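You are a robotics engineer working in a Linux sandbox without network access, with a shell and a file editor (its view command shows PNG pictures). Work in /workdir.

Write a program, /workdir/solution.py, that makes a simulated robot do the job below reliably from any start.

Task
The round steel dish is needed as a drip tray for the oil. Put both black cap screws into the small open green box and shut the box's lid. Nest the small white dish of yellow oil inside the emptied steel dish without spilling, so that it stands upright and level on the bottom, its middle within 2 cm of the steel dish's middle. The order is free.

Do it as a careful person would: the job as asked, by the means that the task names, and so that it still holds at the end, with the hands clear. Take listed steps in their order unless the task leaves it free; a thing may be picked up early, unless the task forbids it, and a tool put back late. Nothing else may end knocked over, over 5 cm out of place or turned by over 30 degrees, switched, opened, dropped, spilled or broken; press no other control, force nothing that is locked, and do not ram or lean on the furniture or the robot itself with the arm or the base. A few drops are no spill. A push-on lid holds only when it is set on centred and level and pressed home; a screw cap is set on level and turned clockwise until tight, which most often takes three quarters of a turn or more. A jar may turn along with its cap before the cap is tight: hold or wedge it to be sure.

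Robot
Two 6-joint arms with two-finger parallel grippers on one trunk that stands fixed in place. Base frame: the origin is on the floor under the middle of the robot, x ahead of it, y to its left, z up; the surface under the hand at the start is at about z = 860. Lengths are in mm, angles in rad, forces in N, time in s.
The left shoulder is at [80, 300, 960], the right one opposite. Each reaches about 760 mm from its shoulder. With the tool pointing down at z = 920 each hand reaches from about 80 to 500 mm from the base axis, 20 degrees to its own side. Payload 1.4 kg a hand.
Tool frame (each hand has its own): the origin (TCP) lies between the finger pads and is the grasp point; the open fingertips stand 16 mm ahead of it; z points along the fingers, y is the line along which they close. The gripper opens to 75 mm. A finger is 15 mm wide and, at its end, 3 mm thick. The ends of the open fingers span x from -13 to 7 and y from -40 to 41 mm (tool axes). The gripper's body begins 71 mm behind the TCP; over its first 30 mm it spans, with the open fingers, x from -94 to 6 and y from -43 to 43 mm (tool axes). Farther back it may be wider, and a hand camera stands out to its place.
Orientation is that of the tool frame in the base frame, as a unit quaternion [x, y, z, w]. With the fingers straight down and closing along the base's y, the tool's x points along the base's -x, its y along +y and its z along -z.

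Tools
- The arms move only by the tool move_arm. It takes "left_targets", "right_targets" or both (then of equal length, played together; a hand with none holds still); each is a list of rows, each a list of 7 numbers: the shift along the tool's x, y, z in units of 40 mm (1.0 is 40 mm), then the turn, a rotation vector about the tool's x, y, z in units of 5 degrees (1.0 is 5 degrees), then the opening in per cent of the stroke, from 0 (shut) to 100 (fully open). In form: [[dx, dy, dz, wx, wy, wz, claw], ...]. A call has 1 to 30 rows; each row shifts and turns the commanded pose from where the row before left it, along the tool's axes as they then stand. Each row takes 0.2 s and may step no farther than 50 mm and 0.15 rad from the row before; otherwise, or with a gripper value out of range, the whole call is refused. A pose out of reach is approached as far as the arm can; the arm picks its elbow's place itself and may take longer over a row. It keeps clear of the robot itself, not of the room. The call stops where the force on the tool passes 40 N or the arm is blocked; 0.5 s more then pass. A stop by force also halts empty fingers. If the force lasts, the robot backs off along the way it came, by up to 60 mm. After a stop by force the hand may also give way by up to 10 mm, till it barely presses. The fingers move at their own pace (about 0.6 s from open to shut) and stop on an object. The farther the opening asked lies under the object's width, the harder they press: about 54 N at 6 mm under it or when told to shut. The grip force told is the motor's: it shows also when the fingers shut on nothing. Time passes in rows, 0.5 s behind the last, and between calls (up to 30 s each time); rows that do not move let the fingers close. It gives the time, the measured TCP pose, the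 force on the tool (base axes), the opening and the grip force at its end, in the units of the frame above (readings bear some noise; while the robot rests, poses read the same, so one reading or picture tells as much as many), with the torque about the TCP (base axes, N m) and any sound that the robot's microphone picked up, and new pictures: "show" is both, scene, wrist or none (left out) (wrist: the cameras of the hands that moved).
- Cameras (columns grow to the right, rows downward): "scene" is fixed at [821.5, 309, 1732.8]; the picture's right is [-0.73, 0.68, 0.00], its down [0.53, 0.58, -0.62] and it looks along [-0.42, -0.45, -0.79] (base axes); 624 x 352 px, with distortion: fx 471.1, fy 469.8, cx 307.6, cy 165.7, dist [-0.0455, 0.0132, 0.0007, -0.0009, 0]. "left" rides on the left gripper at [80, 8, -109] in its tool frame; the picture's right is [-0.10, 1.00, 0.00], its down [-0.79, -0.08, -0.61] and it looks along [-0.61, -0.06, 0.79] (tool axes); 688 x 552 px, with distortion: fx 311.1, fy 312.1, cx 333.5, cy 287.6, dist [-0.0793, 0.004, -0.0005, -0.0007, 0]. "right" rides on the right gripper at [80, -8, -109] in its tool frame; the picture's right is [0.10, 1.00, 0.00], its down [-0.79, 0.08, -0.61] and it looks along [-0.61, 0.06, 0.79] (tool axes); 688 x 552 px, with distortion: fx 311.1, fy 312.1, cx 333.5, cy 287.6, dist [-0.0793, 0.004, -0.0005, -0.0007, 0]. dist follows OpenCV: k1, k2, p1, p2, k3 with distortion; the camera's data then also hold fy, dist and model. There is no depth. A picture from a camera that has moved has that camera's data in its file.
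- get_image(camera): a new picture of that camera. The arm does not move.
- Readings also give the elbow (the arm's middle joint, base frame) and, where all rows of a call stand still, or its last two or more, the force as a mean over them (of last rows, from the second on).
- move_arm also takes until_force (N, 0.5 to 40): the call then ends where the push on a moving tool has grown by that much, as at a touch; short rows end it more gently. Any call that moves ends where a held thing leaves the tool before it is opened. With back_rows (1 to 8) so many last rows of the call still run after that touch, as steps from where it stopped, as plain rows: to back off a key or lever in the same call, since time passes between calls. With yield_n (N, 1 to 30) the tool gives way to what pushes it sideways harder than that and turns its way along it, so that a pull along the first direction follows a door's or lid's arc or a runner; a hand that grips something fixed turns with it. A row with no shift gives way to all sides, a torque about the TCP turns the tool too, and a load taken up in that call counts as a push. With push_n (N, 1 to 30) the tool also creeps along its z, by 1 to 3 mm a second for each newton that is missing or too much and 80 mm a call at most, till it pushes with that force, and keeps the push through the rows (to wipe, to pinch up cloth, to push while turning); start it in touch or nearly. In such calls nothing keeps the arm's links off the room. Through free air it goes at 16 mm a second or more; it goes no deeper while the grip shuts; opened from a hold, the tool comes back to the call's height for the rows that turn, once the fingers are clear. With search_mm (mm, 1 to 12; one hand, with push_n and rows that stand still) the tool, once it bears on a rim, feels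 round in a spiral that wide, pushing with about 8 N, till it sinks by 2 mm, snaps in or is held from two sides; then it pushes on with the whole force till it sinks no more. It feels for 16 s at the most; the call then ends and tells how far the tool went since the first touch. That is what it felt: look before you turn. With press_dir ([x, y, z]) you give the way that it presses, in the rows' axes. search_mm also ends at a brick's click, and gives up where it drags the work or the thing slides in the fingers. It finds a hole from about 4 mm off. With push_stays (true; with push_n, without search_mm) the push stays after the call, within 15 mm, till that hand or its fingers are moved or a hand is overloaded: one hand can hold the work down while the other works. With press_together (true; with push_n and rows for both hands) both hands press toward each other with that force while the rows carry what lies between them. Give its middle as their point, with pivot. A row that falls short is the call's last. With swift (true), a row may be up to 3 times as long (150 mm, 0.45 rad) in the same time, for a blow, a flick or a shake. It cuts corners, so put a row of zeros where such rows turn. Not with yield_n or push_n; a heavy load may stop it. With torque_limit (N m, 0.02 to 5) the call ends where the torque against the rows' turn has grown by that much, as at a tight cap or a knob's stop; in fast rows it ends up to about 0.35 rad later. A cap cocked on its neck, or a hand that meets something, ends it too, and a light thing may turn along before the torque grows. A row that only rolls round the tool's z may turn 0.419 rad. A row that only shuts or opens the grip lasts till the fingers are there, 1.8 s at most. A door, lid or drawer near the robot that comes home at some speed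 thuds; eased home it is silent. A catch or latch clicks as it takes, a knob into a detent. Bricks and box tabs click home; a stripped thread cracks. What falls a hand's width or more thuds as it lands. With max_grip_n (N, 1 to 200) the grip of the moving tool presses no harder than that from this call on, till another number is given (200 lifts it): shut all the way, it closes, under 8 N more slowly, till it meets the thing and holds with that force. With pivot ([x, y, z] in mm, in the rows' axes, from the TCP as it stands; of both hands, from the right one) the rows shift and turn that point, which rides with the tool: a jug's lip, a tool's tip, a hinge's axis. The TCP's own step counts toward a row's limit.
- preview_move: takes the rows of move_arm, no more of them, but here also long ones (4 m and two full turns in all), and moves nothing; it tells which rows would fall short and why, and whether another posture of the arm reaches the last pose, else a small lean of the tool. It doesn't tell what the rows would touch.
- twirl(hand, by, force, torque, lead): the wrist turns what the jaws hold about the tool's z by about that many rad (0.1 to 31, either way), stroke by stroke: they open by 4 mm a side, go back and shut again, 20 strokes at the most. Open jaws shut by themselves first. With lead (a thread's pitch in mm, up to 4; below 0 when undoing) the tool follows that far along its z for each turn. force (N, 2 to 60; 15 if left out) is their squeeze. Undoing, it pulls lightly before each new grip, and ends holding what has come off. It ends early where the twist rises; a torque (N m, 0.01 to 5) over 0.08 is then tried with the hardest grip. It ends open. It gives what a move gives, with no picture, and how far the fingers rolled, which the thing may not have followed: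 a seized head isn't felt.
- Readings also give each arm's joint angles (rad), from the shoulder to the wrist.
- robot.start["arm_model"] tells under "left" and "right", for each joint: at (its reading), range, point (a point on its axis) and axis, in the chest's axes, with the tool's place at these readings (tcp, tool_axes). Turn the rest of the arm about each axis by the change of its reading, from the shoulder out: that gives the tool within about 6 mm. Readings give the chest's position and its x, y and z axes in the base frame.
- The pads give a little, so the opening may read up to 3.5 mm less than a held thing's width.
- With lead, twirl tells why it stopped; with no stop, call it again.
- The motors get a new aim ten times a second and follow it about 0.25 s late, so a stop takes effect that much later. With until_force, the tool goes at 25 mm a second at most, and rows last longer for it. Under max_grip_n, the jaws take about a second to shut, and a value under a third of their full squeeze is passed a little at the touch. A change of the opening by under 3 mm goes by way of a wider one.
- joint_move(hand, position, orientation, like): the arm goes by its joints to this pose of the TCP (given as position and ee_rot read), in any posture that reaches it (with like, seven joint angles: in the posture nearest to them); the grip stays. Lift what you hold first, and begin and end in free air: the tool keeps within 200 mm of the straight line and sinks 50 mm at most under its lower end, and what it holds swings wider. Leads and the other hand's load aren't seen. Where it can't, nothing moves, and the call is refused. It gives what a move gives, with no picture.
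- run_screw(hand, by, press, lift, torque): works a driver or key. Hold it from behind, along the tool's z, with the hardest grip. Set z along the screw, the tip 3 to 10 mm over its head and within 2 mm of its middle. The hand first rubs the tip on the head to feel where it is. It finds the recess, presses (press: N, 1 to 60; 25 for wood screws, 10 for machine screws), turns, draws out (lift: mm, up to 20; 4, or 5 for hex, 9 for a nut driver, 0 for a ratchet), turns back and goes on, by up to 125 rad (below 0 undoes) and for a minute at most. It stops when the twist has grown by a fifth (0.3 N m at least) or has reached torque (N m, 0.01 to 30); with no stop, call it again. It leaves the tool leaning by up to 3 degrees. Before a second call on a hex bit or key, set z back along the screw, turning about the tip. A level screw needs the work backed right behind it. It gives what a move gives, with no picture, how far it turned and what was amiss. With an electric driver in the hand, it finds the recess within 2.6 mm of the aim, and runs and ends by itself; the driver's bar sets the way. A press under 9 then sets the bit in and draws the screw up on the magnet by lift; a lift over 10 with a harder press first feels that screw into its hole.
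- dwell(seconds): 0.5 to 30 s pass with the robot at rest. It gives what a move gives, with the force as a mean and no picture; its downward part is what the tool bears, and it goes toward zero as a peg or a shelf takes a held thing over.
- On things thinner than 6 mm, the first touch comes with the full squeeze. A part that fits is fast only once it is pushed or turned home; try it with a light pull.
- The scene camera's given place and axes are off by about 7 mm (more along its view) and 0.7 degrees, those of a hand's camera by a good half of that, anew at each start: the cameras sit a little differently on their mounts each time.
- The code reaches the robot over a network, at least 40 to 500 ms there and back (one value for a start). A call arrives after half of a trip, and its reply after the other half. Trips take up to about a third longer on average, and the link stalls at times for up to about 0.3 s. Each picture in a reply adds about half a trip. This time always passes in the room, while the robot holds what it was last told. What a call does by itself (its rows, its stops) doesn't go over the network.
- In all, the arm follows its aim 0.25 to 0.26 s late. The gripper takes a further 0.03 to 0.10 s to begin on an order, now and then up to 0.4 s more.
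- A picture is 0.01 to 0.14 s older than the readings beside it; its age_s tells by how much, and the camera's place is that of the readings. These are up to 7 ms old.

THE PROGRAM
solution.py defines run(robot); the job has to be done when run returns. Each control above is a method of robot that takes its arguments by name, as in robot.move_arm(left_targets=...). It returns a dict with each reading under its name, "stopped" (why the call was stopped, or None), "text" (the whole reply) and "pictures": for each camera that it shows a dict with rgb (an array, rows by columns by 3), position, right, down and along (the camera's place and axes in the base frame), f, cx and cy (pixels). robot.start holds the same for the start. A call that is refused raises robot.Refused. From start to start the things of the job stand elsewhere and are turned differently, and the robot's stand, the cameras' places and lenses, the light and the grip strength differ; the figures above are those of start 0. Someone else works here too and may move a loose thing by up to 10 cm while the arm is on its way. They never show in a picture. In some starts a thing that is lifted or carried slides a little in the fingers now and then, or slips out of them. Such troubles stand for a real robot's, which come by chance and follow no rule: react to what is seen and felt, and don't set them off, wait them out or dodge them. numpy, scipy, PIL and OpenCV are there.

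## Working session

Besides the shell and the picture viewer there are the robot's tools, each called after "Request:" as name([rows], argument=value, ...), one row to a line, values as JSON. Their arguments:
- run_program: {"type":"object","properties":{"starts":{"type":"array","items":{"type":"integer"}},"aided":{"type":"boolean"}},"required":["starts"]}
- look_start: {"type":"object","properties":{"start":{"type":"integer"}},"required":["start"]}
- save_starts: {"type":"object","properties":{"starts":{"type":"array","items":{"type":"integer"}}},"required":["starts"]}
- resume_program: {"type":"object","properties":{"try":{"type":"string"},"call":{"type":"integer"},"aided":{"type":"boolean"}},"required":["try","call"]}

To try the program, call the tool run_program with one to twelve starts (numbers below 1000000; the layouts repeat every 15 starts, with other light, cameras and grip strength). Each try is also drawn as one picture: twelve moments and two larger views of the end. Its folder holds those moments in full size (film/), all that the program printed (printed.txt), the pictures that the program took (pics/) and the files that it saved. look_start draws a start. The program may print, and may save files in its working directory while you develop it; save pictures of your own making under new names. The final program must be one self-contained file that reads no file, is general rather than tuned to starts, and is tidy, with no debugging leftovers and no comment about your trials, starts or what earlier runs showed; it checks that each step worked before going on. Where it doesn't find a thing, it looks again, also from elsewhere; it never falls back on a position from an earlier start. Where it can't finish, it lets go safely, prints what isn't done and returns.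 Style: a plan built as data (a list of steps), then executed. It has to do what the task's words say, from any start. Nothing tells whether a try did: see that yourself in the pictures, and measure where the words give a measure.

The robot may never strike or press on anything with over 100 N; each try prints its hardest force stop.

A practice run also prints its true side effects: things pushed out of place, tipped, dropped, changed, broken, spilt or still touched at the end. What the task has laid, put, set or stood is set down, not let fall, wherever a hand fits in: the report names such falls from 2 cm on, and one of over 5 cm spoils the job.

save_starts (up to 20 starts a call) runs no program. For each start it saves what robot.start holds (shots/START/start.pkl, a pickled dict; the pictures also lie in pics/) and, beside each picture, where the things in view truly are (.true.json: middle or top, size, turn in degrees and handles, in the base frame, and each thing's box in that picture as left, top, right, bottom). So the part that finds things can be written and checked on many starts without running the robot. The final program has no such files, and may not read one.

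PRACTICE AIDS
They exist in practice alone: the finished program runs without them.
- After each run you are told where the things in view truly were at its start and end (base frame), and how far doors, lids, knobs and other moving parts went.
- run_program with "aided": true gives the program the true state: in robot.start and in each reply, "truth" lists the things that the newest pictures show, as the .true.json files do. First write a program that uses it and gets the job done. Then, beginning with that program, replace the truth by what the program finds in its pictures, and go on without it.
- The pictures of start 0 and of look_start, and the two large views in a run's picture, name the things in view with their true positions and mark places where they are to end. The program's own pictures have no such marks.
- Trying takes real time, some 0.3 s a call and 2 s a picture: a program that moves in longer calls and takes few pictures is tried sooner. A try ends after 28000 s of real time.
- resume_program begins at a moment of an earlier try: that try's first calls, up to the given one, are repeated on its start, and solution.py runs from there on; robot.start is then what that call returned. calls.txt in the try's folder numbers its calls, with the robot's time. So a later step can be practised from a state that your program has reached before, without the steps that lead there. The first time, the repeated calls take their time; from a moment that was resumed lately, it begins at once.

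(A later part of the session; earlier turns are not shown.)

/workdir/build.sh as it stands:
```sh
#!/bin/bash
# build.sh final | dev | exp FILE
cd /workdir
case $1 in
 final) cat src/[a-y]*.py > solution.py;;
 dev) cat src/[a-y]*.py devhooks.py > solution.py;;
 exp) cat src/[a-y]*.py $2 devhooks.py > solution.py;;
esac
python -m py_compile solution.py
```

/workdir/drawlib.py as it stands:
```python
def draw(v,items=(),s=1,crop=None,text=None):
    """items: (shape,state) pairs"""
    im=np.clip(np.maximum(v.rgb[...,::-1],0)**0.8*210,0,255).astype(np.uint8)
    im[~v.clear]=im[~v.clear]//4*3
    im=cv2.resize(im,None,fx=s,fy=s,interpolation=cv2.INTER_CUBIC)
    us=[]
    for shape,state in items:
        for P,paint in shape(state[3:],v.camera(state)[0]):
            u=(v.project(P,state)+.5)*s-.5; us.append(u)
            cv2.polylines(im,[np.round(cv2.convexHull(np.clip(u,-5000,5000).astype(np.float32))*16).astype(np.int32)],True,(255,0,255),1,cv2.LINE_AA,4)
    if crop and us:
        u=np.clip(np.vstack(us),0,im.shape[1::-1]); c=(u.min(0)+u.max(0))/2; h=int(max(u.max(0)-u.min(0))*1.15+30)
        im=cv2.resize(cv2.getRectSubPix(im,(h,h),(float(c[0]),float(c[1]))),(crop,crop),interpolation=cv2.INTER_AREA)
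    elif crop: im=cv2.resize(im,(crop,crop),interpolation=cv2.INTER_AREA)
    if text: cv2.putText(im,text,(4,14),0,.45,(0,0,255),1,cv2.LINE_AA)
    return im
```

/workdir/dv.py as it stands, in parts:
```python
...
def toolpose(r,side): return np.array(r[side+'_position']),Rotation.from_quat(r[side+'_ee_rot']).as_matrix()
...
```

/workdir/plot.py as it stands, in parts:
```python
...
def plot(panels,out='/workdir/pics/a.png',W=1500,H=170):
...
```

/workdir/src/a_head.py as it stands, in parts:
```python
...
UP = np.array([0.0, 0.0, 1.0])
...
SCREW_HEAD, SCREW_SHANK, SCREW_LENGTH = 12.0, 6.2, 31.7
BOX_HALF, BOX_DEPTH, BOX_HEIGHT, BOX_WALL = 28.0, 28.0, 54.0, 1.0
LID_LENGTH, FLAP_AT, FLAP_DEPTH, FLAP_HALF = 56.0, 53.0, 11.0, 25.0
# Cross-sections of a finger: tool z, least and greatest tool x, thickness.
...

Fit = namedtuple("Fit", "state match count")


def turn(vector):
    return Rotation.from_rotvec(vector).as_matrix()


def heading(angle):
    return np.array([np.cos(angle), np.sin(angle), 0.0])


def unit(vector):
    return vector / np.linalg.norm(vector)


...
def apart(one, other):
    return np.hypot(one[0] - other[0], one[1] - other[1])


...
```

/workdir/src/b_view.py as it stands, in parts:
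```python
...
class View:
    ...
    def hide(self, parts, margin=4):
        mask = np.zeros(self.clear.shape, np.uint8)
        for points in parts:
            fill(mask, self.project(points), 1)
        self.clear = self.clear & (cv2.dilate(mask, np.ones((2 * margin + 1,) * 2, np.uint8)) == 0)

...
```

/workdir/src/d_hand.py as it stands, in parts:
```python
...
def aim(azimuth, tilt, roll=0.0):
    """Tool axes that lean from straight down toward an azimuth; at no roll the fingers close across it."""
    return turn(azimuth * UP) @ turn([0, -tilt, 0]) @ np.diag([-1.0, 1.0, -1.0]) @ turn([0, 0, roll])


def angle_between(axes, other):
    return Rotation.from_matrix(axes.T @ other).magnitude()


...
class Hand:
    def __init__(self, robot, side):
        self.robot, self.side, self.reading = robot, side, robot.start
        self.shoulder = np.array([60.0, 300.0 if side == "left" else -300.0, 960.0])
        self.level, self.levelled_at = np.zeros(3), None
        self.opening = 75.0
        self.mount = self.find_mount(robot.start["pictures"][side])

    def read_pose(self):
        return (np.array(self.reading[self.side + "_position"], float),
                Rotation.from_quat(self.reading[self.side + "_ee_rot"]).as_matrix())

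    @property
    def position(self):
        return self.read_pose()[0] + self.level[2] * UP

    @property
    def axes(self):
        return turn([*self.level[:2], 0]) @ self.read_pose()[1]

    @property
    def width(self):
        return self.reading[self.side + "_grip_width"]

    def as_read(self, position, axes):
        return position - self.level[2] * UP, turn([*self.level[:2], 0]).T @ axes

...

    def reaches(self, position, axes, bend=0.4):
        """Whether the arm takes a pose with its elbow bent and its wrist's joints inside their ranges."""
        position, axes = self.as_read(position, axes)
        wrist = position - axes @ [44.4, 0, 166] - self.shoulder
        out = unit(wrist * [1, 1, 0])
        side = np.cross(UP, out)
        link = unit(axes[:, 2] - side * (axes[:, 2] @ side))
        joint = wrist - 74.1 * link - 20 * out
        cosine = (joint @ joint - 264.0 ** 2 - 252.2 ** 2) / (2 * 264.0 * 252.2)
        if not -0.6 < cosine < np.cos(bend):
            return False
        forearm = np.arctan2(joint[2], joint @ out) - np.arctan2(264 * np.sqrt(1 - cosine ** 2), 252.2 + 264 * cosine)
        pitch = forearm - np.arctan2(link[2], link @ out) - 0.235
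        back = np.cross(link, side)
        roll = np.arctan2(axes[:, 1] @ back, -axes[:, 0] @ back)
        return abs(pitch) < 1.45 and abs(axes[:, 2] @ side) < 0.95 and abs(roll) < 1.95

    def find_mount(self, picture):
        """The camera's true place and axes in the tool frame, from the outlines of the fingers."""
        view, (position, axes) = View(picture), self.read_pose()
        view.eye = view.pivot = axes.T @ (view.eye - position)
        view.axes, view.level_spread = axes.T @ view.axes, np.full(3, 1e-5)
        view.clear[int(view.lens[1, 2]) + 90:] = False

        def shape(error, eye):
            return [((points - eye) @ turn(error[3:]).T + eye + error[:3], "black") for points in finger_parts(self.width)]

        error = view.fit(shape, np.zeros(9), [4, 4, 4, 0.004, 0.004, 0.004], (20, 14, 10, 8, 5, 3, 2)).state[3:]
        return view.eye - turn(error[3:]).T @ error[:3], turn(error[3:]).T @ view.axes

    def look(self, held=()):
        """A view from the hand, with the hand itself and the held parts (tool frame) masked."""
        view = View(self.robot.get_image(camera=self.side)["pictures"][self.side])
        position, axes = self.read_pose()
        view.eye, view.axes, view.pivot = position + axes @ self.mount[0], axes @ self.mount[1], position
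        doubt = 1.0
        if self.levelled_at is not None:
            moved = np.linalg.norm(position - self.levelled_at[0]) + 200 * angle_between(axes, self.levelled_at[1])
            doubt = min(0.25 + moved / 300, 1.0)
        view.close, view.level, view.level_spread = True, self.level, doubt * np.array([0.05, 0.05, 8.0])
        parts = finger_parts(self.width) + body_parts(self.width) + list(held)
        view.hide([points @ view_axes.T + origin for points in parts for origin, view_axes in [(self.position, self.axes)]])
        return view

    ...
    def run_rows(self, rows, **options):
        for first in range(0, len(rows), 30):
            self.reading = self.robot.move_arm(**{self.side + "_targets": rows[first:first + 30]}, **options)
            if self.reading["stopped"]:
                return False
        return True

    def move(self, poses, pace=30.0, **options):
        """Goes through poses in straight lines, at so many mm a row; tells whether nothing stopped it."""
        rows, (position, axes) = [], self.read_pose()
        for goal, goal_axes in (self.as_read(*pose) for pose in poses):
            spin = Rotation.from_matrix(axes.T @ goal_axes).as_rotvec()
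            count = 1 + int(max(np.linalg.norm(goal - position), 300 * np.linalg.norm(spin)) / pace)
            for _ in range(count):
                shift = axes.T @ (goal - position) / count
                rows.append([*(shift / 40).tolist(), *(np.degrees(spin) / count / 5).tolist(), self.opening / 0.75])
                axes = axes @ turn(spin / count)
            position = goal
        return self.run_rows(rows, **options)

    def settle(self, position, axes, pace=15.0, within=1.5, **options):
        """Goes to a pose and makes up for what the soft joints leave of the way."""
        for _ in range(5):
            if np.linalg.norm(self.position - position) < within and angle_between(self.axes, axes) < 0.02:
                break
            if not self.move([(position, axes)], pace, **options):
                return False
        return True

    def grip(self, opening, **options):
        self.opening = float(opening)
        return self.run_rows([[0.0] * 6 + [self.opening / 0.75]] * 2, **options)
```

```bash
cd /workdir && cat e1.py && cat t12.py && cat dv.py vs.py
```

```text
def tilt_for(h, ps, az, roll=0, lo=0.2):
    for t in np.arange(lo, 1.4, .02):
        if all(h.reaches(p, aim(az, t, roll)) for p in ps): return t
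def run(robot):
    v = View(robot.start['pictures']['scene'])
    steel = find_steel(v).state[3:]; box = find_box(v).state[3:]
    h = Hand(robot, 'right')
    az = h.azimuth(steel); p = at(steel, 130) - 50 * heading(az)
    h.opening = 40
    h.move([(h.position + 130 * UP, aim(0, .3)), (p, aim(az, tilt_for(h, [p], az)))], 40)
    v = h.look(); steel = h.adopt(find_steel(v, steel)); v.level = h.level; v.level_spread = np.array([.01, .01, 2])
    S = find_screws(v, STEEL_FLOOR, lambda q: apart(q, steel) < 75)
    s = min((f.state[3:] for f in S), key=lambda q: apart(q, h.shoulder))
    az = h.azimuth(s); top = at(s, 14 + 26)
    R = aim(az, tilt_for(h, [top + 45 * UP], az, lo=.3))
    grasp = lambda s: at(s, 14 + 26) - R @ [-1, 0, 10]
    for back in (45, 20, 0):
        h.settle(grasp(s) + back * UP, R)
        v = h.look(); f = find_steel(v, steel)
        if f: steel = h.adopt(f); v.level = h.level
        v.level_spread = np.array([.01, .01, 2])
        S = find_screws(v, STEEL_FLOOR, lambda q: apart(q, steel) < 75)
        if S and back: s = h.adopt(min(S, key=lambda f: apart(f.state[3:], s)))
        dbg('aim err', h.position - grasp(s) - back * UP); tr('cap screw')
    h.grip(0); dbg(h.reading['text'])
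    h.look(); tr('cap screw')
    h.move([(h.position + 30 * UP, R)], 10)
    h.look(); tr('cap screw', 'steel parts dish')
    az = h.azimuth(box); p = at(box, 150) - 40 * heading(az); R2 = aim(az, tilt_for(h, [p], az))
    h.move([(h.position + 20 * UP, R), (p, R2)], 25)
    v = h.look(); box = h.adopt(find_box(v, box)); tr('cap screw', 'cap screw box', 'cap screw box lid')
    R2 = aim(az, tilt_for(h, [at(box, 120)], az, lo=.3))
    for z in (115, 90, 60, 42):
        h.settle(at(box, z) - R2 @ [-1, 0, 10] + 4 * heading(az), R2)
        v = h.look(); f = find_box(v, box); tr('cap screw', 'cap screw box', 'cap screw box lid')
        if f and z > 70: box = h.adopt(f)
    h.grip(19); h.look(); tr('cap screw')
    h.move([(h.position + 80 * UP, R2)], 15); v = h.look(); box = h.adopt(find_box(v, box)); tr('cap screw', 'cap screw box', 'cap screw box lid')
    h.grip(0)
    foot, axes, hinge, _ = box_frames(box)
    tip = lambda a, r=42: hinge + axes @ turn([a, 0, 0]) @ [0, r, 8]
    R3 = aim(az, tilt_for(h, [tip(2.4) + 60 * UP, tip(0) + 60 * UP], az, lo=.3))
    pose = lambda q: q - R3 @ [0, 0, 14]
    h.move([(h.position * [1, 1, 0] + 1010 * UP, R3), (pose(tip(2.6)) * [1, 1, 0] + 1010 * UP, R3)], 20)
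    h.settle(pose(tip(2.6)), R3)
    for a in (2.1, 1.8, 1.5, 1.2, .9, .6, .3, .1):
        h.move([(pose(tip(a)), R3)], 6)
        h.look(); dbg('angle', np.degrees(a)); tr('cap screw box', 'cap screw box lid')
    h.move([(h.position + 50 * UP - 30 * heading(az), R3)], 15)
    v = h.look(); find_box(v, box, (0, .4, 1)); tr('cap screw box', 'cap screw box lid')
    robot.dwell(seconds=5); h.look(); tr('cap screw box', 'cap screw box lid')
from dv import *
from plot import plot
from scipy.optimize import least_squares
L=pickle.load(open(glob.glob('runs/006*/steps.pkl')[0],'rb'))[1:]
def ik(p,R):
    W=p-R@[44.4,0,166]-[60,-300,960]; e=unit(W*[1,1,0]); n=np.cross(UP,e); u=unit(R[:,2]-n*(R[:,2]@n)); J=W-74.1*u-20*e
    c=(J@J-264**2-252.2**2)/(2*264*252.2); b=np.arccos(c); fore=np.arctan2(J[2],J@e)-np.arctan2(264*np.sin(b),252.2+264*c)
    a=np.cross(u,n)
    return np.array([np.arctan2(e[1],e[0]),fore+b,b,fore-np.arctan2(u[2],u@e),np.arcsin(R[:,2]@n),np.arctan2(R[:,1]@a,-R[:,0]@a)])
def jac(p,R):
    q=ik(p,R); return np.linalg.inv(np.array([(ik(p+d[:3],turn(d[3:])@R)-q)/1e-4 for d in np.eye(6)*1e-4]).T)
M=np.array([ik(*toolpose(r,'right')) for _,p,R,r in L])
T=np.array([jac(*toolpose(r,'right')).T@np.r_[np.array(r['right_ft_force'])/1000,r['right_ft_torque']] for _,p,R,r in L])
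def C(x): return np.array([ik(p+[x[0],0,x[1]],turn([0,x[2],0])@R) for _,p,R,r in L])
def res(x):
    E=C(x)-M; out=[]
    for k in (1,2,3):
        A=np.c_[T[:,k],np.ones(len(T))]; out.append(E[:,k]-A@np.linalg.lstsq(A,E[:,k],rcond=None)[0])
    return np.concatenate(out)*1000
x=least_squares(res,[0,-20,0],x_scale=[1,1,.01]).x; print(x)
E=C(x)-M; P=[]
for k,n in enumerate(['base','shoulder','elbow','pitch','side','roll']):
    A=np.c_[T[:,k],np.ones(len(T))]; c=np.linalg.lstsq(A,E[:,k],rcond=None)[0]; print(n,1/c[0],c[1]*1000,np.std(E[:,k]-A@c)*1000,T[:,k].min(),T[:,k].max())
    P.append((n,[1000*E[:,k],1000*A@c]))
plot(P)
for r in L[:3]: print(r[3]['right_joint angles'],ik(*toolpose(r[3],'right')).round(3).tolist())
import glob,pickle,json,sys,time
for f in sorted(glob.glob('/workdir/src/[a-y]*.py')): exec(compile(open(f).read(),f,'exec'),globals())
from sheet import sheet
np.set_printoptions(suppress=True,precision=2,linewidth=200,legacy='1.25')
exec(open('/workdir/drawlib.py').read())
def toolpose(r,side): return np.array(r[side+'_position']),Rotation.from_quat(r[side+'_ee_rot']).as_matrix()
def calib(r,side):
    v=View(r['pictures'][side]); p,R=toolpose(r,side); w=r[side+'_grip_width']
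    v.eye=v.pivot=R.T@(v.eye-p); v.axes=R.T@v.axes; v.level_spread=np.array([1e-5,1e-5,1e-5]); v.clear[417:]=False
    f=v.fit(lambda x,eye:[((P-eye)@turn(x[3:6]).T+eye+x[:3],'black') for P in finger_parts(w)],np.zeros(9),[4,4,4,.004,.004,.004],(20,14,10,8,5,3,2))
    x=f.state[3:]
    T=turn(x[3:6]).T
    return v.eye-T@x[:3],T@v.axes,f.match
def wview(r,side,mount):
    v=View(r['pictures'][side]); p,R=toolpose(r,side); w=r[side+'_grip_width']
    v.eye=p+R@mount[0]; v.axes=R@mount[1]; v.pivot=p; v.level_spread=np.array([.05,.05,8.]); v.close=True
    v.hide([P@R.T+p for P in finger_parts(w)+[block((-94,10),(-w/2-25,w/2+25),(-62,-90)),block((-94,10),(-50,50),(-65,-100))]])
    return v
def truths(r):
    T={}
    for t in r['truth']:
        if 'centre' in t: T.setdefault(t['name'],[]).append(t)
    return T
def truebox(T):
    b=T['cap screw box'][0]; l=T['cap screw box lid'][0]
    return np.array([*b['centre'][:2],np.radians(b['yaw']),np.radians(l['now'])])
def loadv(run,n):
    d=pickle.load(open(glob.glob(f'/workdir/runs/{run}')[-1]+f'/v{n:02d}.pkl','rb')); v=View.__new__(View); v.__dict__.update(d)
    v.rgb=d['rgb'].astype(np.float32); v.clear=np.unpackbits(d['clear'])[:v.rgb[...,0].size].reshape(v.rgb.shape[:2])>0; v.sort_paints(); return v
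import sys,glob,cv2
from sheet import sheet
run=sys.argv[1]; d=glob.glob(f'/workdir/runs/{run}')[-1]
ns=[]
for a in sys.argv[2].split(','):
    lo,_,hi=a.partition('-'); ns+=range(int(lo),int(hi or lo)+1)
s=float(sys.argv[3]) if len(sys.argv)>3 else .6
ims=[]
for n in ns:
    i=cv2.imread(f'{d}/v{n:02d}.jpg')
    if i is not None: ims.append(i[20:440,130:630])
sheet(ims,'/workdir/pics/a.png',min(len(ims),int(1600/(500*s))),s,ns)
```

```bash
cd /workdir && python - <<'EOF'
import re
s=open('src/a_head.py').read()
s=s.replace("28.0, 28.0, 54.0, 1.0","28.0, 28.0, 54.2, 1.25").replace("56.0, 53.0, 11.0, 25.0","56.3, 52.6, 9.6, 25.0")
open('src/a_head.py','w').write(s)
s=open('src/d_hand.py').read()
a=s.index("    def reaches(self"); b=s.index("    def find_mount")
s=s[:a]+'''    def joints(self, position, axes):
        """The angles of base, upper arm, elbow and the wrist's pitch, swing and roll for a pose as it is read."""
        wrist = position - axes @ WRIST_TO_TOOL - self.shoulder
        out = unit(wrist * [1, 1, 0])
        side = np.cross(UP, out)
        link = unit(axes[:, 2] - side * (axes[:, 2] @ side))
        back, joint = np.cross(link, side), wrist - WRIST_LINK * link - BASE_LINK * out
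        bend = np.arccos(np.clip((joint @ joint - UPPER_ARM ** 2 - FOREARM ** 2) / (2 * UPPER_ARM * FOREARM), -1, 0.99))
        fore = np.arctan2(joint[2], joint @ out) - np.arctan2(np.sin(bend), FOREARM / UPPER_ARM + np.cos(bend))
        return np.array([np.arctan2(out[1], out[0]), fore + bend, bend, fore + np.pi / 2 - np.arctan2(link @ out, -link[2]),
                         np.arcsin(axes[:, 2] @ side), np.arctan2(axes[:, 1] @ back, -axes[:, 0] @ back)])

    def pose_at(self, joints):
        base, upper, bend, pitch, swing, roll = joints
        rise = np.array([0.0, upper, upper - bend, upper - bend - pitch])
        links = np.array([BASE_LINK, UPPER_ARM, FOREARM, WRIST_LINK])
        axes = aim(base, rise[3] + np.pi / 2) @ turn([-swing, 0, 0]) @ turn([0, 0, roll])
        wrist = self.shoulder + links @ np.cos(rise) * heading(base) + links @ np.sin(rise) * UP
        return wrist + axes @ WRIST_TO_TOOL, axes

    def reaches(self, position, axes, least_bend=0.4):
        """Whether the arm takes a pose with its elbow bent and its wrist's joints inside their ranges."""
        _, _, bend, pitch, swing, roll = self.joints(*self.as_read(position, axes))
        return least_bend < bend < 2.2 and -1.2 < pitch < 1.68 and abs(swing) < 1.25 and abs(roll) < 1.95

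'''+s[b:]
a=s.index("    def move(self"); b=s.index("    def settle")
s=s[:a]+'''    def move(self, poses, pace=30.0, **options):
        """Goes through poses in straight lines, at so many mm a row; tells whether nothing stopped it.

        A joint follows only once its command leads it by its play, so that lead is turned where the joint turns."""
        pose = self.read_pose()
        joints = self.joints(*pose)
        commands = [joints + self.lead]
        for goal in (self.as_read(*goal) for goal in poses):
            for index, step in enumerate(between(pose, goal, pace)):
                need = self.joints(*step) - joints
                moving = (need * self.lead > 0) | (abs(need) > PLAY / 8)
                lead = np.where(moving, np.sign(need) * PLAY, self.lead)
                if index == 0 and np.any(lead != self.lead):
                    commands.append(joints + lead)
                joints, self.lead = joints + need * moving, lead
                commands.append(joints + lead)
            pose = goal
        course = [self.pose_at(command) for command in commands]
        course[1:] = [step for pair in zip(course, course[1:]) for step in between(*pair, 44.0)]
        return self.run_rows([[*(axes.T @ (goal - position) / 40).tolist(),
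                               *(np.degrees(spin_between(axes, goal_axes)) / 5).tolist(), self.opening / 0.75]
                              for (position, axes), (goal, goal_axes) in zip(course, course[1:])], **options)

'''+s[b:]
s=s.replace('''def angle_between(axes, other):
    return Rotation.from_matrix(axes.T @ other).magnitude()
''','''def spin_between(axes, other):
    return Rotation.from_matrix(axes.T @ other).as_rotvec()


def distance(pose, other):
    """How far two poses lie apart, a turn counted as its arc at 300 mm."""
    return max(np.linalg.norm(other[0] - pose[0]), 300 * np.linalg.norm(spin_between(pose[1], other[1])))


def between(pose, goal, step):
    """Poses on the straight way to a goal, at most a step apart."""
    count, spin = 1 + int(distance(pose, goal) / step), spin_between(pose[1], goal[1])
    return [(pose[0] + share * (goal[0] - pose[0]), pose[1] @ turn(share * spin))
            for share in np.arange(1, count + 1) / count]
''')
s=s.replace("        self.opening = 75.0\n","        self.opening, self.lead = 75.0, np.zeros(6)\n")
s=s.replace('''        doubt = 1.0
        if self.levelled_at is not None:
            moved = np.linalg.norm(position - self.levelled_at[0]) + 200 * angle_between(axes, self.levelled_at[1])
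            doubt = min(0.25 + moved / 300, 1.0)
''','''        doubt = min(0.25 + distance((position, axes), self.levelled_at) / 300, 1.0) if self.levelled_at else 1.0
''')
s=s.replace('''        view.hide([points @ view_axes.T + origin for points in parts for origin, view_axes in [(self.position, self.axes)]])
''','''        view.hide([points @ self.axes.T + self.position for points in parts])
''')
s=s.replace("if np.linalg.norm(self.position - position) < within and angle_between(self.axes, axes) < 0.02:","if np.linalg.norm(self.position - position) < within and distance(self.pose, (position, axes)) < 6:")
s=s.replace('''    @property
    def width(self):''','''    @property
    def pose(self):
        return self.position, self.axes

    @property
    def width(self):''')
open('src/d_hand.py','w').write(s)
s=open('src/a_head.py').read()
s=s.replace('''
Fit = namedtuple''','''# The arm's links, and how far, in rad, each joint's command leads it before it follows.
BASE_LINK, UPPER_ARM, FOREARM, WRIST_LINK, WRIST_TO_TOOL = 20.0, 264.0, 252.2, 74.1, np.array([44.4, 0.0, 166.0])
PLAY = np.array([0.0035, 0.012, 0.0075, 0.007, 0.0035, 0.004])

Fit = namedtuple''')
open('src/a_head.py','w').write(s)
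EOF
cat > t14.py <<'EOF'
from dv import *
import types
st=pickle.load(open('shots/0/start.pkl','rb'))
h=Hand(types.SimpleNamespace(start=st),'right')
rng=np.random.default_rng(0)
for i in range(5):
    p=np.array([500,-250,930])+rng.normal(size=3)*30; R=aim(rng.normal()*.4,rng.uniform(.2,.8),rng.normal()*.7)
    q=h.joints(p,R); p2,R2=h.pose_at(q); print(q,np.abs(p2-p).max(),np.abs(R2-R).max())
print(h.joints(*h.read_pose()), st['right_joint angles'])
for j in st['arm_model']['right']['joints'] if 'joints' in st['arm_model']['right'] else st['arm_model']['right']: print(j)
EOF
python t14.py
```

```text
[ 0.09  1.34  1.56  0.66 -0.03  0.29] 2.842170943040401e-14 4.440892098500626e-16
[ 0.26  1.06  1.31  0.79 -0.46  0.67] 1.1368683772161603e-13 1.1102230246251565e-16
[ 0.24  1.49  1.98  0.44 -0.34  0.2 ] 1.1368683772161603e-13 2.220446049250313e-16
[ 0.1   1.16  1.37  0.81  0.25 -0.13] 0.0 1.1102230246251565e-16
[ 0.16  1.13  1.39  0.76 -0.3   0.6 ] 1.1368683772161603e-13 3.3306690738754696e-16
[ 0.    1.1   1.38  1.28  0.01 -0.01] [0.0, 0.464, 0.0, 1.628, 1.038, 1.564, -0.005]
at
range
point
axis
slides
tcp
tool_axes
```

```bash
cd /workdir && python - <<'EOF'
import pickle
st=pickle.load(open('shots/0/start.pkl','rb'))
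print(st['arm_model']['right']['range'], st['arm_model']['right']['at'])
EOF
cat > e3.py <<'EOF'
def run(robot):
    rng = np.random.default_rng(1)
    for side, p, R in (('right', np.array([560., -200, 1000]), aim(.2, .55)), ('left', np.array([520., 180, 990]), aim(-.2, .45, 1.0))):
        h = Hand(robot, side)
        h.move([(h.position + 100 * UP, aim(0, .3)), (p, R)], 40)
        E = []; Q = []
        for i in range(14):
            goal = p + rng.normal(size=3) * (4, 4, 4) * (1 if i % 2 else 2.5)
            errs = []
            for k in range(3):
                l0 = h.lead.copy(); q0 = h.joints(*h.read_pose()); qg = h.joints(goal, R)
                h.move([(goal, R)], 12); errs.append(np.linalg.norm(h.position - goal))
                q1 = h.joints(*h.read_pose())
                Q.append(np.where(l0 * h.lead < 0, (q1 - qg) * np.sign(h.lead) * 1000, np.nan))
            E.append(errs)
        print(side, 'mean', np.mean(E, 0), 'max', np.max(E, 0), 'over', np.nanmedian(Q, 0), 'sd', np.nanstd(Q, 0))
EOF
./build.sh exp e3.py
```

```text
[[-2.58309, 3.01942], [-1.53589, 2.05949], [0.0, 0.0], [0.03491, 3.05433], [-1.53589, 1.53589], [0.03491, 3.10669], [-2.05949, 2.05949]] [0.00052, 0.46426, 0.0, 1.62752, 1.03777, 1.56382, -0.00489]
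```

Request:
run_program(starts=[0,2,4], aided=true)

```text
start 0: the program ran to its end; ended at 112 s after 86 calls; force stops 0; side effects: none; picture: runs/007_start0/film.png
truly, at the start (base frame, mm): cap screw middle [530.0, 25.0, 890.0], turned -90.0 degrees; cap screw box top [562.0, -306.0, 862.0], turned -41.0 degrees; cap screw middle [530.0, -25.0, 890.0], turned -90.0 degrees; cap screw box lid middle [534.0, -339.0, 941.0], turned to 120.0 degrees (shut 0.0, open 150.0); dish of linseed oil middle [500.0, 144.0, 875.0], turned -85.0 degrees; parts dish top [530.0, 0.0, 874.0], turned -90.0 degrees; cap screw box middle [562.0, -306.0, 887.0], turned -41.0 degrees; button middle [706.0, -350.0, 884.0], slid to -0.0 (shut 0.0, open 2.0); lock washer box lid middle [703.0, 249.0, 903.0], turned to -0.0 degrees (shut 0.0, open 150.0); lock washer box middle [705.0, 249.0, 881.0], turned -100.0 degrees; wood moisture meter middle [725.0, -350.0, 872.0], turned -90.0 degrees; steel parts dish middle [530.0, 0.0, 881.0], turned -90.0 degrees; taper plug box middle [743.0, 144.0, 887.0], turned -91.0 degrees; taper plug box lid middle [745.0, 144.0, 914.0], turned to -0.0 degrees (shut 0.0, open 150.0); parts scale tare button middle [689.0, -565.0, 879.0], slid to -0.0 (shut 0.0, open 2.0); parts scale middle [775.0, -510.0, 869.0], turned -90.0 degrees
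truly, at the end (base frame, mm): cap screw middle [530.0, 25.0, 890.0], turned -90.0 degrees; cap screw box top [562.0, -306.0, 862.0], turned -41.0 degrees; cap screw middle [530.0, -25.0, 890.0], turned -90.0 degrees; cap screw box lid middle [534.0, -339.0, 941.0], turned to 120.0 degrees (shut 0.0, open 150.0); dish of linseed oil middle [500.0, 144.0, 875.0], turned -85.0 degrees; parts dish top [530.0, 0.0, 874.0], turned -90.0 degrees; cap screw box middle [562.0, -306.0, 887.0], turned -41.0 degrees; steel parts dish middle [530.0, 0.0, 881.0], turned -90.0 degrees; lock washer box lid middle [703.0, 249.0, 903.0], turned to -0.0 degrees (shut 0.0, open 150.0); lock washer box middle [705.0, 249.0, 881.0], turned -100.0 degrees; button middle [706.0, -350.0, 884.0], slid to -0.0 (shut 0.0, open 2.0); taper plug box lid middle [745.0, 144.0, 914.0], turned to -0.0 degrees (shut 0.0, open 150.0); wood moisture meter middle [725.0, -350.0, 872.0], turned -90.0 degrees; taper plug box middle [743.0, 144.0, 887.0], turned -91.0 degrees; rusty cup brush middle [854.0, 248.0, 898.0], turned 160.0 degrees; sanding block middle [880.0, -335.0, 875.0], turned -10.0 degrees
truly, parts that move: cap screw box lid turns from 0 (shut) to 150 (open) degrees: 120 at the start, 120 to 120 on the way, 120 at the end; button slides from 0 (shut) to 2 (open) mm: -0 at the start, -0 to -0 on the way, -0 at the end; lock washer box lid turns from 0 (shut) to 150 (open) degrees: -0 at the start, -0 to -0 on the way, -0 at the end; taper plug box lid turns from 0 (shut) to 150 (open) degrees: -0 at the start, -0 to -0 on the way, -0 at the end; parts scale tare button slides from 0 (shut) to 2 (open) mm: -0 at the start, -0 to -0 on the way, -0 at the end
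right mean [2.8 3.  3.7] max [5.9 8.2 8.8] over [ 1.6 -1.   6.3  2.6 -0.1  1.8] sd [ 1.9  3.4 10.5  7.   3.8  2.3]
left mean [1.8 1.9 2.2] max [3.6 3.9 3.8] over [ 2.  -0.6  2.8  6.  -0.9  1.7] sd [1.3 3.  4.7 5.1 2.9 3.3]

start 2: the program ran to its end; ended at 116 s after 86 calls; force stops 0; side effects: none; picture: runs/007_start2/film.png
truly, at the start (base frame, mm): cap screw middle [580.0, -25.0, 890.0], turned -90.0 degrees; cap screw box top [624.0, -350.0, 862.0], turned 46.0 degrees; cap screw middle [580.0, -75.0, 890.0], turned -90.0 degrees; cap screw box lid middle [655.0, -380.0, 941.0], turned to 120.0 degrees (shut 0.0, open 150.0); dish of linseed oil middle [541.0, 118.0, 875.0], turned -74.0 degrees; parts dish top [580.0, -50.0, 874.0], turned -90.0 degrees; cap screw box middle [624.0, -350.0, 887.0], turned 46.0 degrees; steel parts dish middle [580.0, -50.0, 881.0], turned -90.0 degrees; lock washer box lid middle [753.0, 199.0, 903.0], turned to -0.0 degrees (shut 0.0, open 150.0); lock washer box middle [755.0, 199.0, 881.0], turned -100.0 degrees; button middle [756.0, -400.0, 884.0], slid to -0.0 (shut 0.0, open 2.0); wood moisture meter middle [775.0, -400.0, 872.0], turned -90.0 degrees; taper plug box middle [793.0, 94.0, 887.0], turned -91.0 degrees; taper plug box lid middle [795.0, 94.0, 914.0], turned to -0.0 degrees (shut 0.0, open 150.0)
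truly, at the end (base frame, mm): cap screw middle [580.0, -25.0, 890.0], turned -90.0 degrees; cap screw box top [624.0, -350.0, 862.0], turned 46.0 degrees; cap screw middle [580.0, -75.0, 890.0], turned -90.0 degrees; cap screw box lid middle [655.0, -380.0, 941.0], turned to 120.0 degrees (shut 0.0, open 150.0); dish of linseed oil middle [541.0, 118.0, 875.0], turned -74.0 degrees; parts dish top [580.0, -50.0, 874.0], turned -90.0 degrees; cap screw box middle [624.0, -350.0, 887.0], turned 46.0 degrees; steel parts dish middle [580.0, -50.0, 881.0], turned -90.0 degrees; lock washer box lid middle [753.0, 199.0, 903.0], turned to -0.0 degrees (shut 0.0, open 150.0); lock washer box middle [755.0, 199.0, 881.0], turned -100.0 degrees; taper plug box lid middle [795.0, 94.0, 914.0], turned to -0.0 degrees (shut 0.0, open 150.0); taper plug box middle [793.0, 94.0, 887.0], turned -91.0 degrees; button middle [756.0, -400.0, 884.0], slid to -0.0 (shut 0.0, open 2.0); wood moisture meter middle [775.0, -400.0, 872.0], turned -90.0 degrees; rusty cup brush middle [904.0, 198.0, 898.0], turned 160.0 degrees; screw bag middle [901.0, 317.0, 871.0], turned -90.0 degrees
truly, parts that move: cap screw box lid turns from 0 (shut) to 150 (open) degrees: 120 at the start, 120 to 120 on the way, 120 at the end; lock washer box lid turns from 0 (shut) to 150 (open) degrees: -0 at the start, -0 to -0 on the way, -0 at the end; button slides from 0 (shut) to 2 (open) mm: -0 at the start, -0 to -0 on the way, -0 at the end; taper plug box lid turns from 0 (shut) to 150 (open) degrees: -0 at the start, -0 to -0 on the way, -0 at the end; clamp arm turns from 0 (shut) to 90 (open) degrees: -0 at the start, -0 to -0 on the way, -0 at the end
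right mean [2.7 3.  2.6] max [6.4 6.2 6.3] over [ 1.3 -2.9  0.4  6.1 -0.9 -0.5] sd [1.4 4.  7.6 6.4 3.7 3.6]
left mean [2.1 1.7 2. ] max [3.6 3.2 2.9] over [2.2 0.3 4.  5.7 0.4 0.1] sd [1.5 4.2 7.6 6.6 2.6 3.3]

start 4: the program ran to its end; ended at 114 s after 86 calls; force stops 0; side effects: none; picture: runs/007_start4/film.png
truly, at the start (base frame, mm): cap screw middle [580.0, 25.0, 890.0], turned -90.0 degrees; cap screw middle [580.0, -25.0, 890.0], turned -90.0 degrees; cap screw box lid middle [724.0, -176.0, 941.0], turned to 120.0 degrees (shut 0.0, open 150.0); dish of linseed oil middle [485.0, 163.0, 875.0], turned 97.0 degrees; parts dish top [580.0, 0.0, 874.0], turned -90.0 degrees; cap screw box middle [684.0, -193.0, 887.0], turned 113.0 degrees; steel parts dish middle [580.0, 0.0, 881.0], turned -90.0 degrees; button middle [756.0, -350.0, 884.0], slid to -0.0 (shut 0.0, open 2.0); lock washer box lid middle [753.0, 249.0, 903.0], turned to -0.0 degrees (shut 0.0, open 150.0); lock washer box middle [755.0, 249.0, 881.0], turned -100.0 degrees; wood moisture meter middle [775.0, -350.0, 872.0], turned -90.0 degrees; taper plug box middle [793.0, 144.0, 887.0], turned -91.0 degrees; taper plug box lid middle [795.0, 144.0, 914.0], turned to -0.0 degrees (shut 0.0, open 150.0); parts scale tare button middle [739.0, -565.0, 879.0], slid to -0.0 (shut 0.0, open 2.0)
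truly, at the end (base frame, mm): cap screw middle [580.0, 25.0, 890.0], turned -90.0 degrees; cap screw box top [684.0, -193.0, 862.0], turned 113.0 degrees; cap screw middle [580.0, -25.0, 890.0], turned -90.0 degrees; cap screw box lid middle [724.0, -176.0, 941.0], turned to 120.0 degrees (shut 0.0, open 150.0); dish of linseed oil middle [485.0, 163.0, 875.0], turned 97.0 degrees; parts dish top [580.0, 0.0, 874.0], turned -90.0 degrees; cap screw box middle [684.0, -193.0, 887.0], turned 113.0 degrees; steel parts dish middle [580.0, 0.0, 881.0], turned -90.0 degrees; lock washer box lid middle [753.0, 249.0, 903.0], turned to -0.0 degrees (shut 0.0, open 150.0); button middle [756.0, -350.0, 884.0], slid to -0.0 (shut 0.0, open 2.0); lock washer box middle [755.0, 249.0, 881.0], turned -100.0 degrees; wood moisture meter middle [775.0, -350.0, 872.0], turned -90.0 degrees; taper plug box lid middle [795.0, 144.0, 914.0], turned to -0.0 degrees (shut 0.0, open 150.0); taper plug box middle [793.0, 144.0, 887.0], turned -91.0 degrees; rusty cup brush middle [904.0, 248.0, 898.0], turned 160.0 degrees; sanding block middle [930.0, -335.0, 875.0], turned -10.0 degrees
truly, parts that move: cap screw box lid turns from 0 (shut) to 150 (open) degrees: 120 at the start, 120 to 120 on the way, 120 at the end; button slides from 0 (shut) to 2 (open) mm: -0 at the start, -0 to -0 on the way, -0 at the end; lock washer box lid turns from 0 (shut) to 150 (open) degrees: -0 at the start, -0 to -0 on the way, -0 at the end; taper plug box lid turns from 0 (shut) to 150 (open) degrees: -0 at the start, -0 to -0 on the way, -0 at the end; parts scale tare button slides from 0 (shut) to 2 (open) mm: -0 at the start, -0 to -0 on the way, -0 at the end
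right mean [2.8 2.  3. ] max [4.8 3.8 5.8] over [ 2.1 -2.  -0.5  1.9  0.9  0.7] sd [1.6 5.3 9.5 7.2 3.6 2.7]
left mean [2.6 1.8 1.9] max [5.4 3.2 4.6] over [ 2.3 -1.4  1.8  3.8  0.2  1.2] sd [ 1.5  5.1 11.   7.8  2.4  2.4]
```

```bash
cd /workdir && cat > e3.py <<'EOF'
def run(robot):
    rng = np.random.default_rng(1); L = []
    side, p, R = ('right', np.array([560., -200, 1000]), aim(.2, .55))
    h = Hand(robot, side)
    rr = h.run_rows
    def run_rows(rows, **o):
        r = rr(rows, **o); L.append((rows, h.lead.copy(), {k: v for k, v in h.reading.items() if k not in ('pictures', 'truth')})); return r
    h.run_rows = run_rows
    h.move([(h.position + 100 * UP, aim(0, .3)), (p, R)], 40)
    for i in range(40):
        goal = p + rng.normal(size=3) * (4, 4, 4) * (1 if i % 2 else 2.5)
        for k in range(2):
            h.move([(goal, R)], 12)
        if i % 4 == 0: h.run_rows([[0.] * 6 + [100.]] * 3)
    _pk.dump(L, open('steps.pkl', 'wb'))
EOF
./build.sh exp e3.py; cat plot.py
```

```text
import numpy as np,cv2
def plot(panels,out='/workdir/pics/a.png',W=1500,H=170):
    im=np.full((H*len(panels),W,3),255,np.uint8)
    for k,(name,ys) in enumerate(panels):
        lo=min(y.min() for y in ys); hi=max(y.max() for y in ys)+1e-9
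        for y,c in zip(ys,[(200,0,0),(0,0,220),(0,150,0)]):
            u=np.c_[60+np.arange(len(y))*(W-70)/len(y),H*k+H-10-(y-lo)/(hi-lo)*(H-20)].astype(np.int32)
            cv2.polylines(im,[u],False,c,1,cv2.LINE_AA)
            for q in u: cv2.circle(im,tuple(q.tolist()),2,c,-1)
        for t,y in((name,H//2),('%.1f'%hi,15),('%.1f'%lo,H-6)): cv2.putText(im,t,(2,H*k+y),0,.4,(0,0,0))
        cv2.line(im,(0,H*k),(W,H*k),(150,150,150))
    cv2.imwrite(out,im)
```

Request:
run_program(starts=[0], aided=true)

```text
start 0: the program ran to its end; ended at 117 s after 91 calls; force stops 0; side effects: none; picture: runs/008_start0/film.png
truly, at the start (base frame, mm): cap screw middle [530.0, 25.0, 890.0], turned -90.0 degrees; cap screw box top [562.0, -306.0, 862.0], turned -41.0 degrees; cap screw middle [530.0, -25.0, 890.0], turned -90.0 degrees; cap screw box lid middle [534.0, -339.0, 941.0], turned to 120.0 degrees (shut 0.0, open 150.0); dish of linseed oil middle [500.0, 144.0, 875.0], turned -85.0 degrees; parts dish top [530.0, 0.0, 874.0], turned -90.0 degrees; cap screw box middle [562.0, -306.0, 887.0], turned -41.0 degrees; button middle [706.0, -350.0, 884.0], slid to -0.0 (shut 0.0, open 2.0); lock washer box lid middle [703.0, 249.0, 903.0], turned to -0.0 degrees (shut 0.0, open 150.0); lock washer box middle [705.0, 249.0, 881.0], turned -100.0 degrees; wood moisture meter middle [725.0, -350.0, 872.0], turned -90.0 degrees; steel parts dish middle [530.0, 0.0, 881.0], turned -90.0 degrees; taper plug box middle [743.0, 144.0, 887.0], turned -91.0 degrees; taper plug box lid middle [745.0, 144.0, 914.0], turned to -0.0 degrees (shut 0.0, open 150.0); parts scale tare button middle [689.0, -565.0, 879.0], slid to -0.0 (shut 0.0, open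 2.0); parts scale middle [775.0, -510.0, 869.0], turned -90.0 degrees
truly, at the end (base frame, mm): cap screw middle [530.0, 25.0, 890.0], turned -90.0 degrees; cap screw box top [562.0, -306.0, 862.0], turned -41.0 degrees; cap screw middle [530.0, -25.0, 890.0], turned -90.0 degrees; cap screw box lid middle [534.0, -339.0, 941.0], turned to 120.0 degrees (shut 0.0, open 150.0); dish of linseed oil middle [500.0, 144.0, 875.0], turned -85.0 degrees; parts dish top [530.0, 0.0, 874.0], turned -90.0 degrees; cap screw box middle [562.0, -306.0, 887.0], turned -41.0 degrees; button middle [706.0, -350.0, 884.0], slid to -0.0 (shut 0.0, open 2.0); steel parts dish middle [530.0, 0.0, 881.0], turned -90.0 degrees; wood moisture meter middle [725.0, -350.0, 872.0], turned -90.0 degrees; lock washer box lid middle [703.0, 249.0, 903.0], turned to -0.0 degrees (shut 0.0, open 150.0); lock washer box middle [705.0, 249.0, 881.0], turned -100.0 degrees; sanding block middle [880.0, -335.0, 875.0], turned -10.0 degrees; taper plug box middle [743.0, 144.0, 887.0], turned -91.0 degrees; taper plug box lid middle [745.0, 144.0, 914.0], turned to -0.0 degrees (shut 0.0, open 150.0); parts scale middle [775.0, -510.0, 869.0], turned -90.0 degrees
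truly, parts that move: cap screw box lid turns from 0 (shut) to 150 (open) degrees: 120 at the start, 120 to 120 on the way, 120 at the end; button slides from 0 (shut) to 2 (open) mm: -0 at the start, -0 to -0 on the way, -0 at the end; lock washer box lid turns from 0 (shut) to 150 (open) degrees: -0 at the start, -0 to -0 on the way, -0 at the end; taper plug box lid turns from 0 (shut) to 150 (open) degrees: -0 at the start, -0 to -0 on the way, -0 at the end; parts scale tare button slides from 0 (shut) to 2 (open) mm: -0 at the start, -0 to -0 on the way, -0 at the end
```

```bash
cd /workdir && cat > t15.py <<'EOF'
from dv import *
from plot import plot
import types
from scipy.optimize import least_squares
st=pickle.load(open('shots/0/start.pkl','rb'))
h=Hand(types.SimpleNamespace(start=st),'right')
L=pickle.load(open(glob.glob('runs/008*/steps.pkl')[0],'rb'))
def cmds(x):
    p,R=toolpose(L[0][2],'right'); p=p+x[:3]; R=turn(x[3:])@R; out=[h.joints(p,R)]
    for rows,_,_ in L[1:]:
        for r in rows:
            p=p+R@np.array(r[:3])*40; R=R@turn(np.radians(np.array(r[3:6])*5))
        out.append(h.joints(p,R))
    return np.array(out)
M=np.array([h.joints(*toolpose(r,'right')) for _,_,r in L])
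J=np.array([r['right_joint angles'] for _,_,r in L])
lead=np.array([l for _,l,_ in L])
C=cmds(np.array([0,0,10,0,0,0.]))
E=(C-M)*1000
plot([(n,[E[:,k]-E[:,k].mean(),lead[:,k]*1000,(M[:,k]-M[:,k].mean())*300]) for k,n in enumerate(['base','shoulder','elbow','pitch','side','roll'])],H=160)
print(np.std(J[:,[0,1,3,4,5,6]]-M*[1,-1,-1,1,1,1],0)*1000,np.std(J[:,[0,1,3,4,5,6]]+M*[1,-1,-1,1,1,1],0)*1000)
EOF
python t15.py
```

```text
[  0.64   1.5  158.54   2.11  14.85   1.1 ] [27.61 92.17  2.57 77.14  1.16 24.09]
```

View /workdir/pics/a.png

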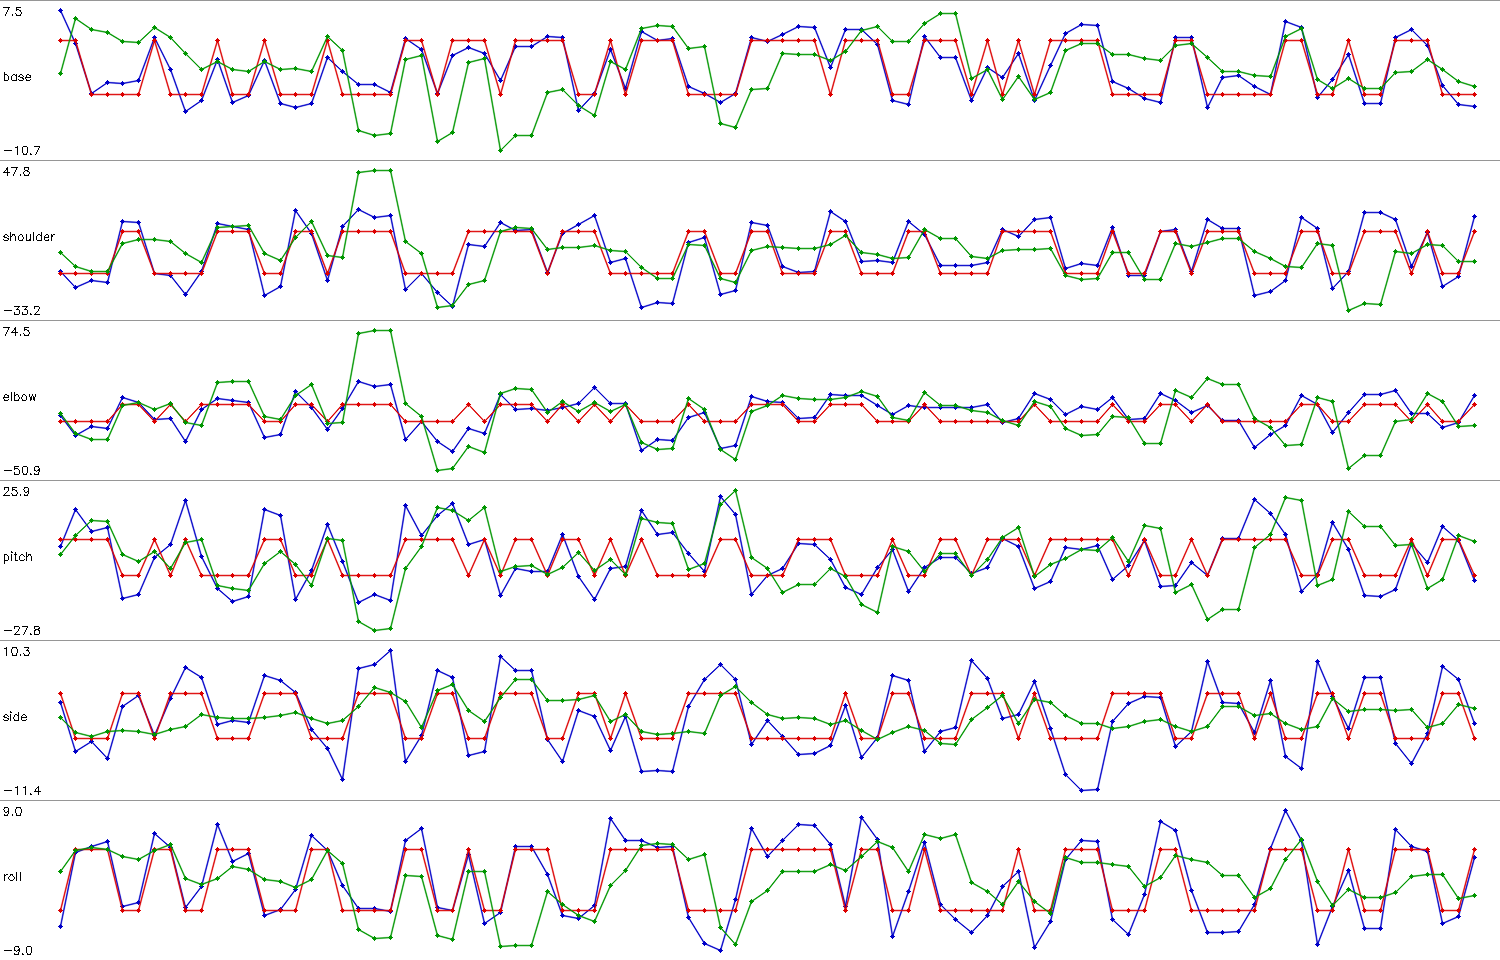

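```bash
cd /workdir && cat >> t15.py <<'EOF'
P=np.array([r['right_position'] for _,_,r in L])
for i,(rows,_,_) in enumerate(L):
    if i and not np.any(np.array(rows)[:,:6]): print(i,P[i]-P[i-1],(M[i]-M[i-1])*1000,np.sign(lead[i]))
def res(x,show=False):
    E=(cmds(np.r_[x[:3],x[3:]*.01])-M)*1000; out=[]
    for k in range(6):
        A=np.c_[np.sign(lead[:,k]),np.ones(len(E)),np.clip(np.r_[0,np.diff(M[:,k])]*1000,-20,20)]; c=np.linalg.lstsq(A,E[:,k],rcond=None)[0]; out.append(E[:,k]-A@c)
        if show: print(k,c,out[-1].std())
    return np.concatenate(out)
x=least_squares(res,[0,0,10,0,0,0.]).x; print(x); res(x,True)
EOF
python t15.py; grep -n "get_image" runs/00[345]*/calls.txt | head -2
```

```text
[  0.64   1.5  158.54   2.11  14.85   1.1 ] [27.61 92.17  2.57 77.14  1.16 24.09]
3 [ 0.  -0.3 -0.1] [-1.36  0.88  1.96 -1.3   2.62 -0.63] [-1. -1. -1.  1. -1.  1.]
12 [ 0.3 -0.4  0.5] [-0.92  1.5   1.23 -2.18  0.34 -1.03] [-1.  1.  1. -1. -1.  1.]
21 [-0.2  0.1 -0.3] [ 1.05 -1.23 -1.36  2.17 -2.33  0.37] [-1.  1.  1. -1.  1. -1.]
30 [0.  0.  0.2] [ 0.   -0.2  -1.13  0.93  0.    0.  ] [1. 1. 1. 1. 1. 1.]
39 [ 0.  -0.1 -0.1] [-0.21  0.31  0.94 -0.63  0.11 -0.18] [ 1. -1. -1. -1. -1.  1.]
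48 [0.1 0.1 0. ] [ 0.17 -0.64 -1.03  0.4  -0.09  0.14] [ 1. -1. -1.  1. -1.  1.]
57 [0. 0. 0.] [ 0.01  0.07  0.12 -0.1  -0.55  1.92] [ 1. -1. -1.  1. -1. -1.]
66 [-0.1  0.  -0.2] [ 0.04  0.88  2.29 -1.41 -0.02  0.04] [ 1. -1. -1.  1. -1.  1.]
75 [ 0.  -0.1  0. ] [-0.21  0.1   0.16 -0.06  0.11 -0.18] [-1.  1. -1.  1.  1. -1.]
84 [0.  0.  0.1] [ 0.   -0.16 -0.69  0.53  0.    0.  ] [-1.  1.  1. -1.  1. -1.]
[ -1.54   4.02 -42.66  -1.34   9.61   1.  ]
0 [ 3.22 -1.12 -0.02] 1.5007557409763768
1 [ 14.02 -76.05   0.01] 5.58021160040654
2 [ 7.51 -0.57 -0.05] 9.369741100835402
3 [6.19 8.37 0.02] 6.854845696284949
4 [ 4.06  4.14 -0.02] 2.5628680605304908
5 [4.78 5.45 0.  ] 2.0212280405157728
runs/005_start0/calls.txt:2:2 4.1 s get_image
runs/005_start0/calls.txt:8:8 11.7 s get_image
```

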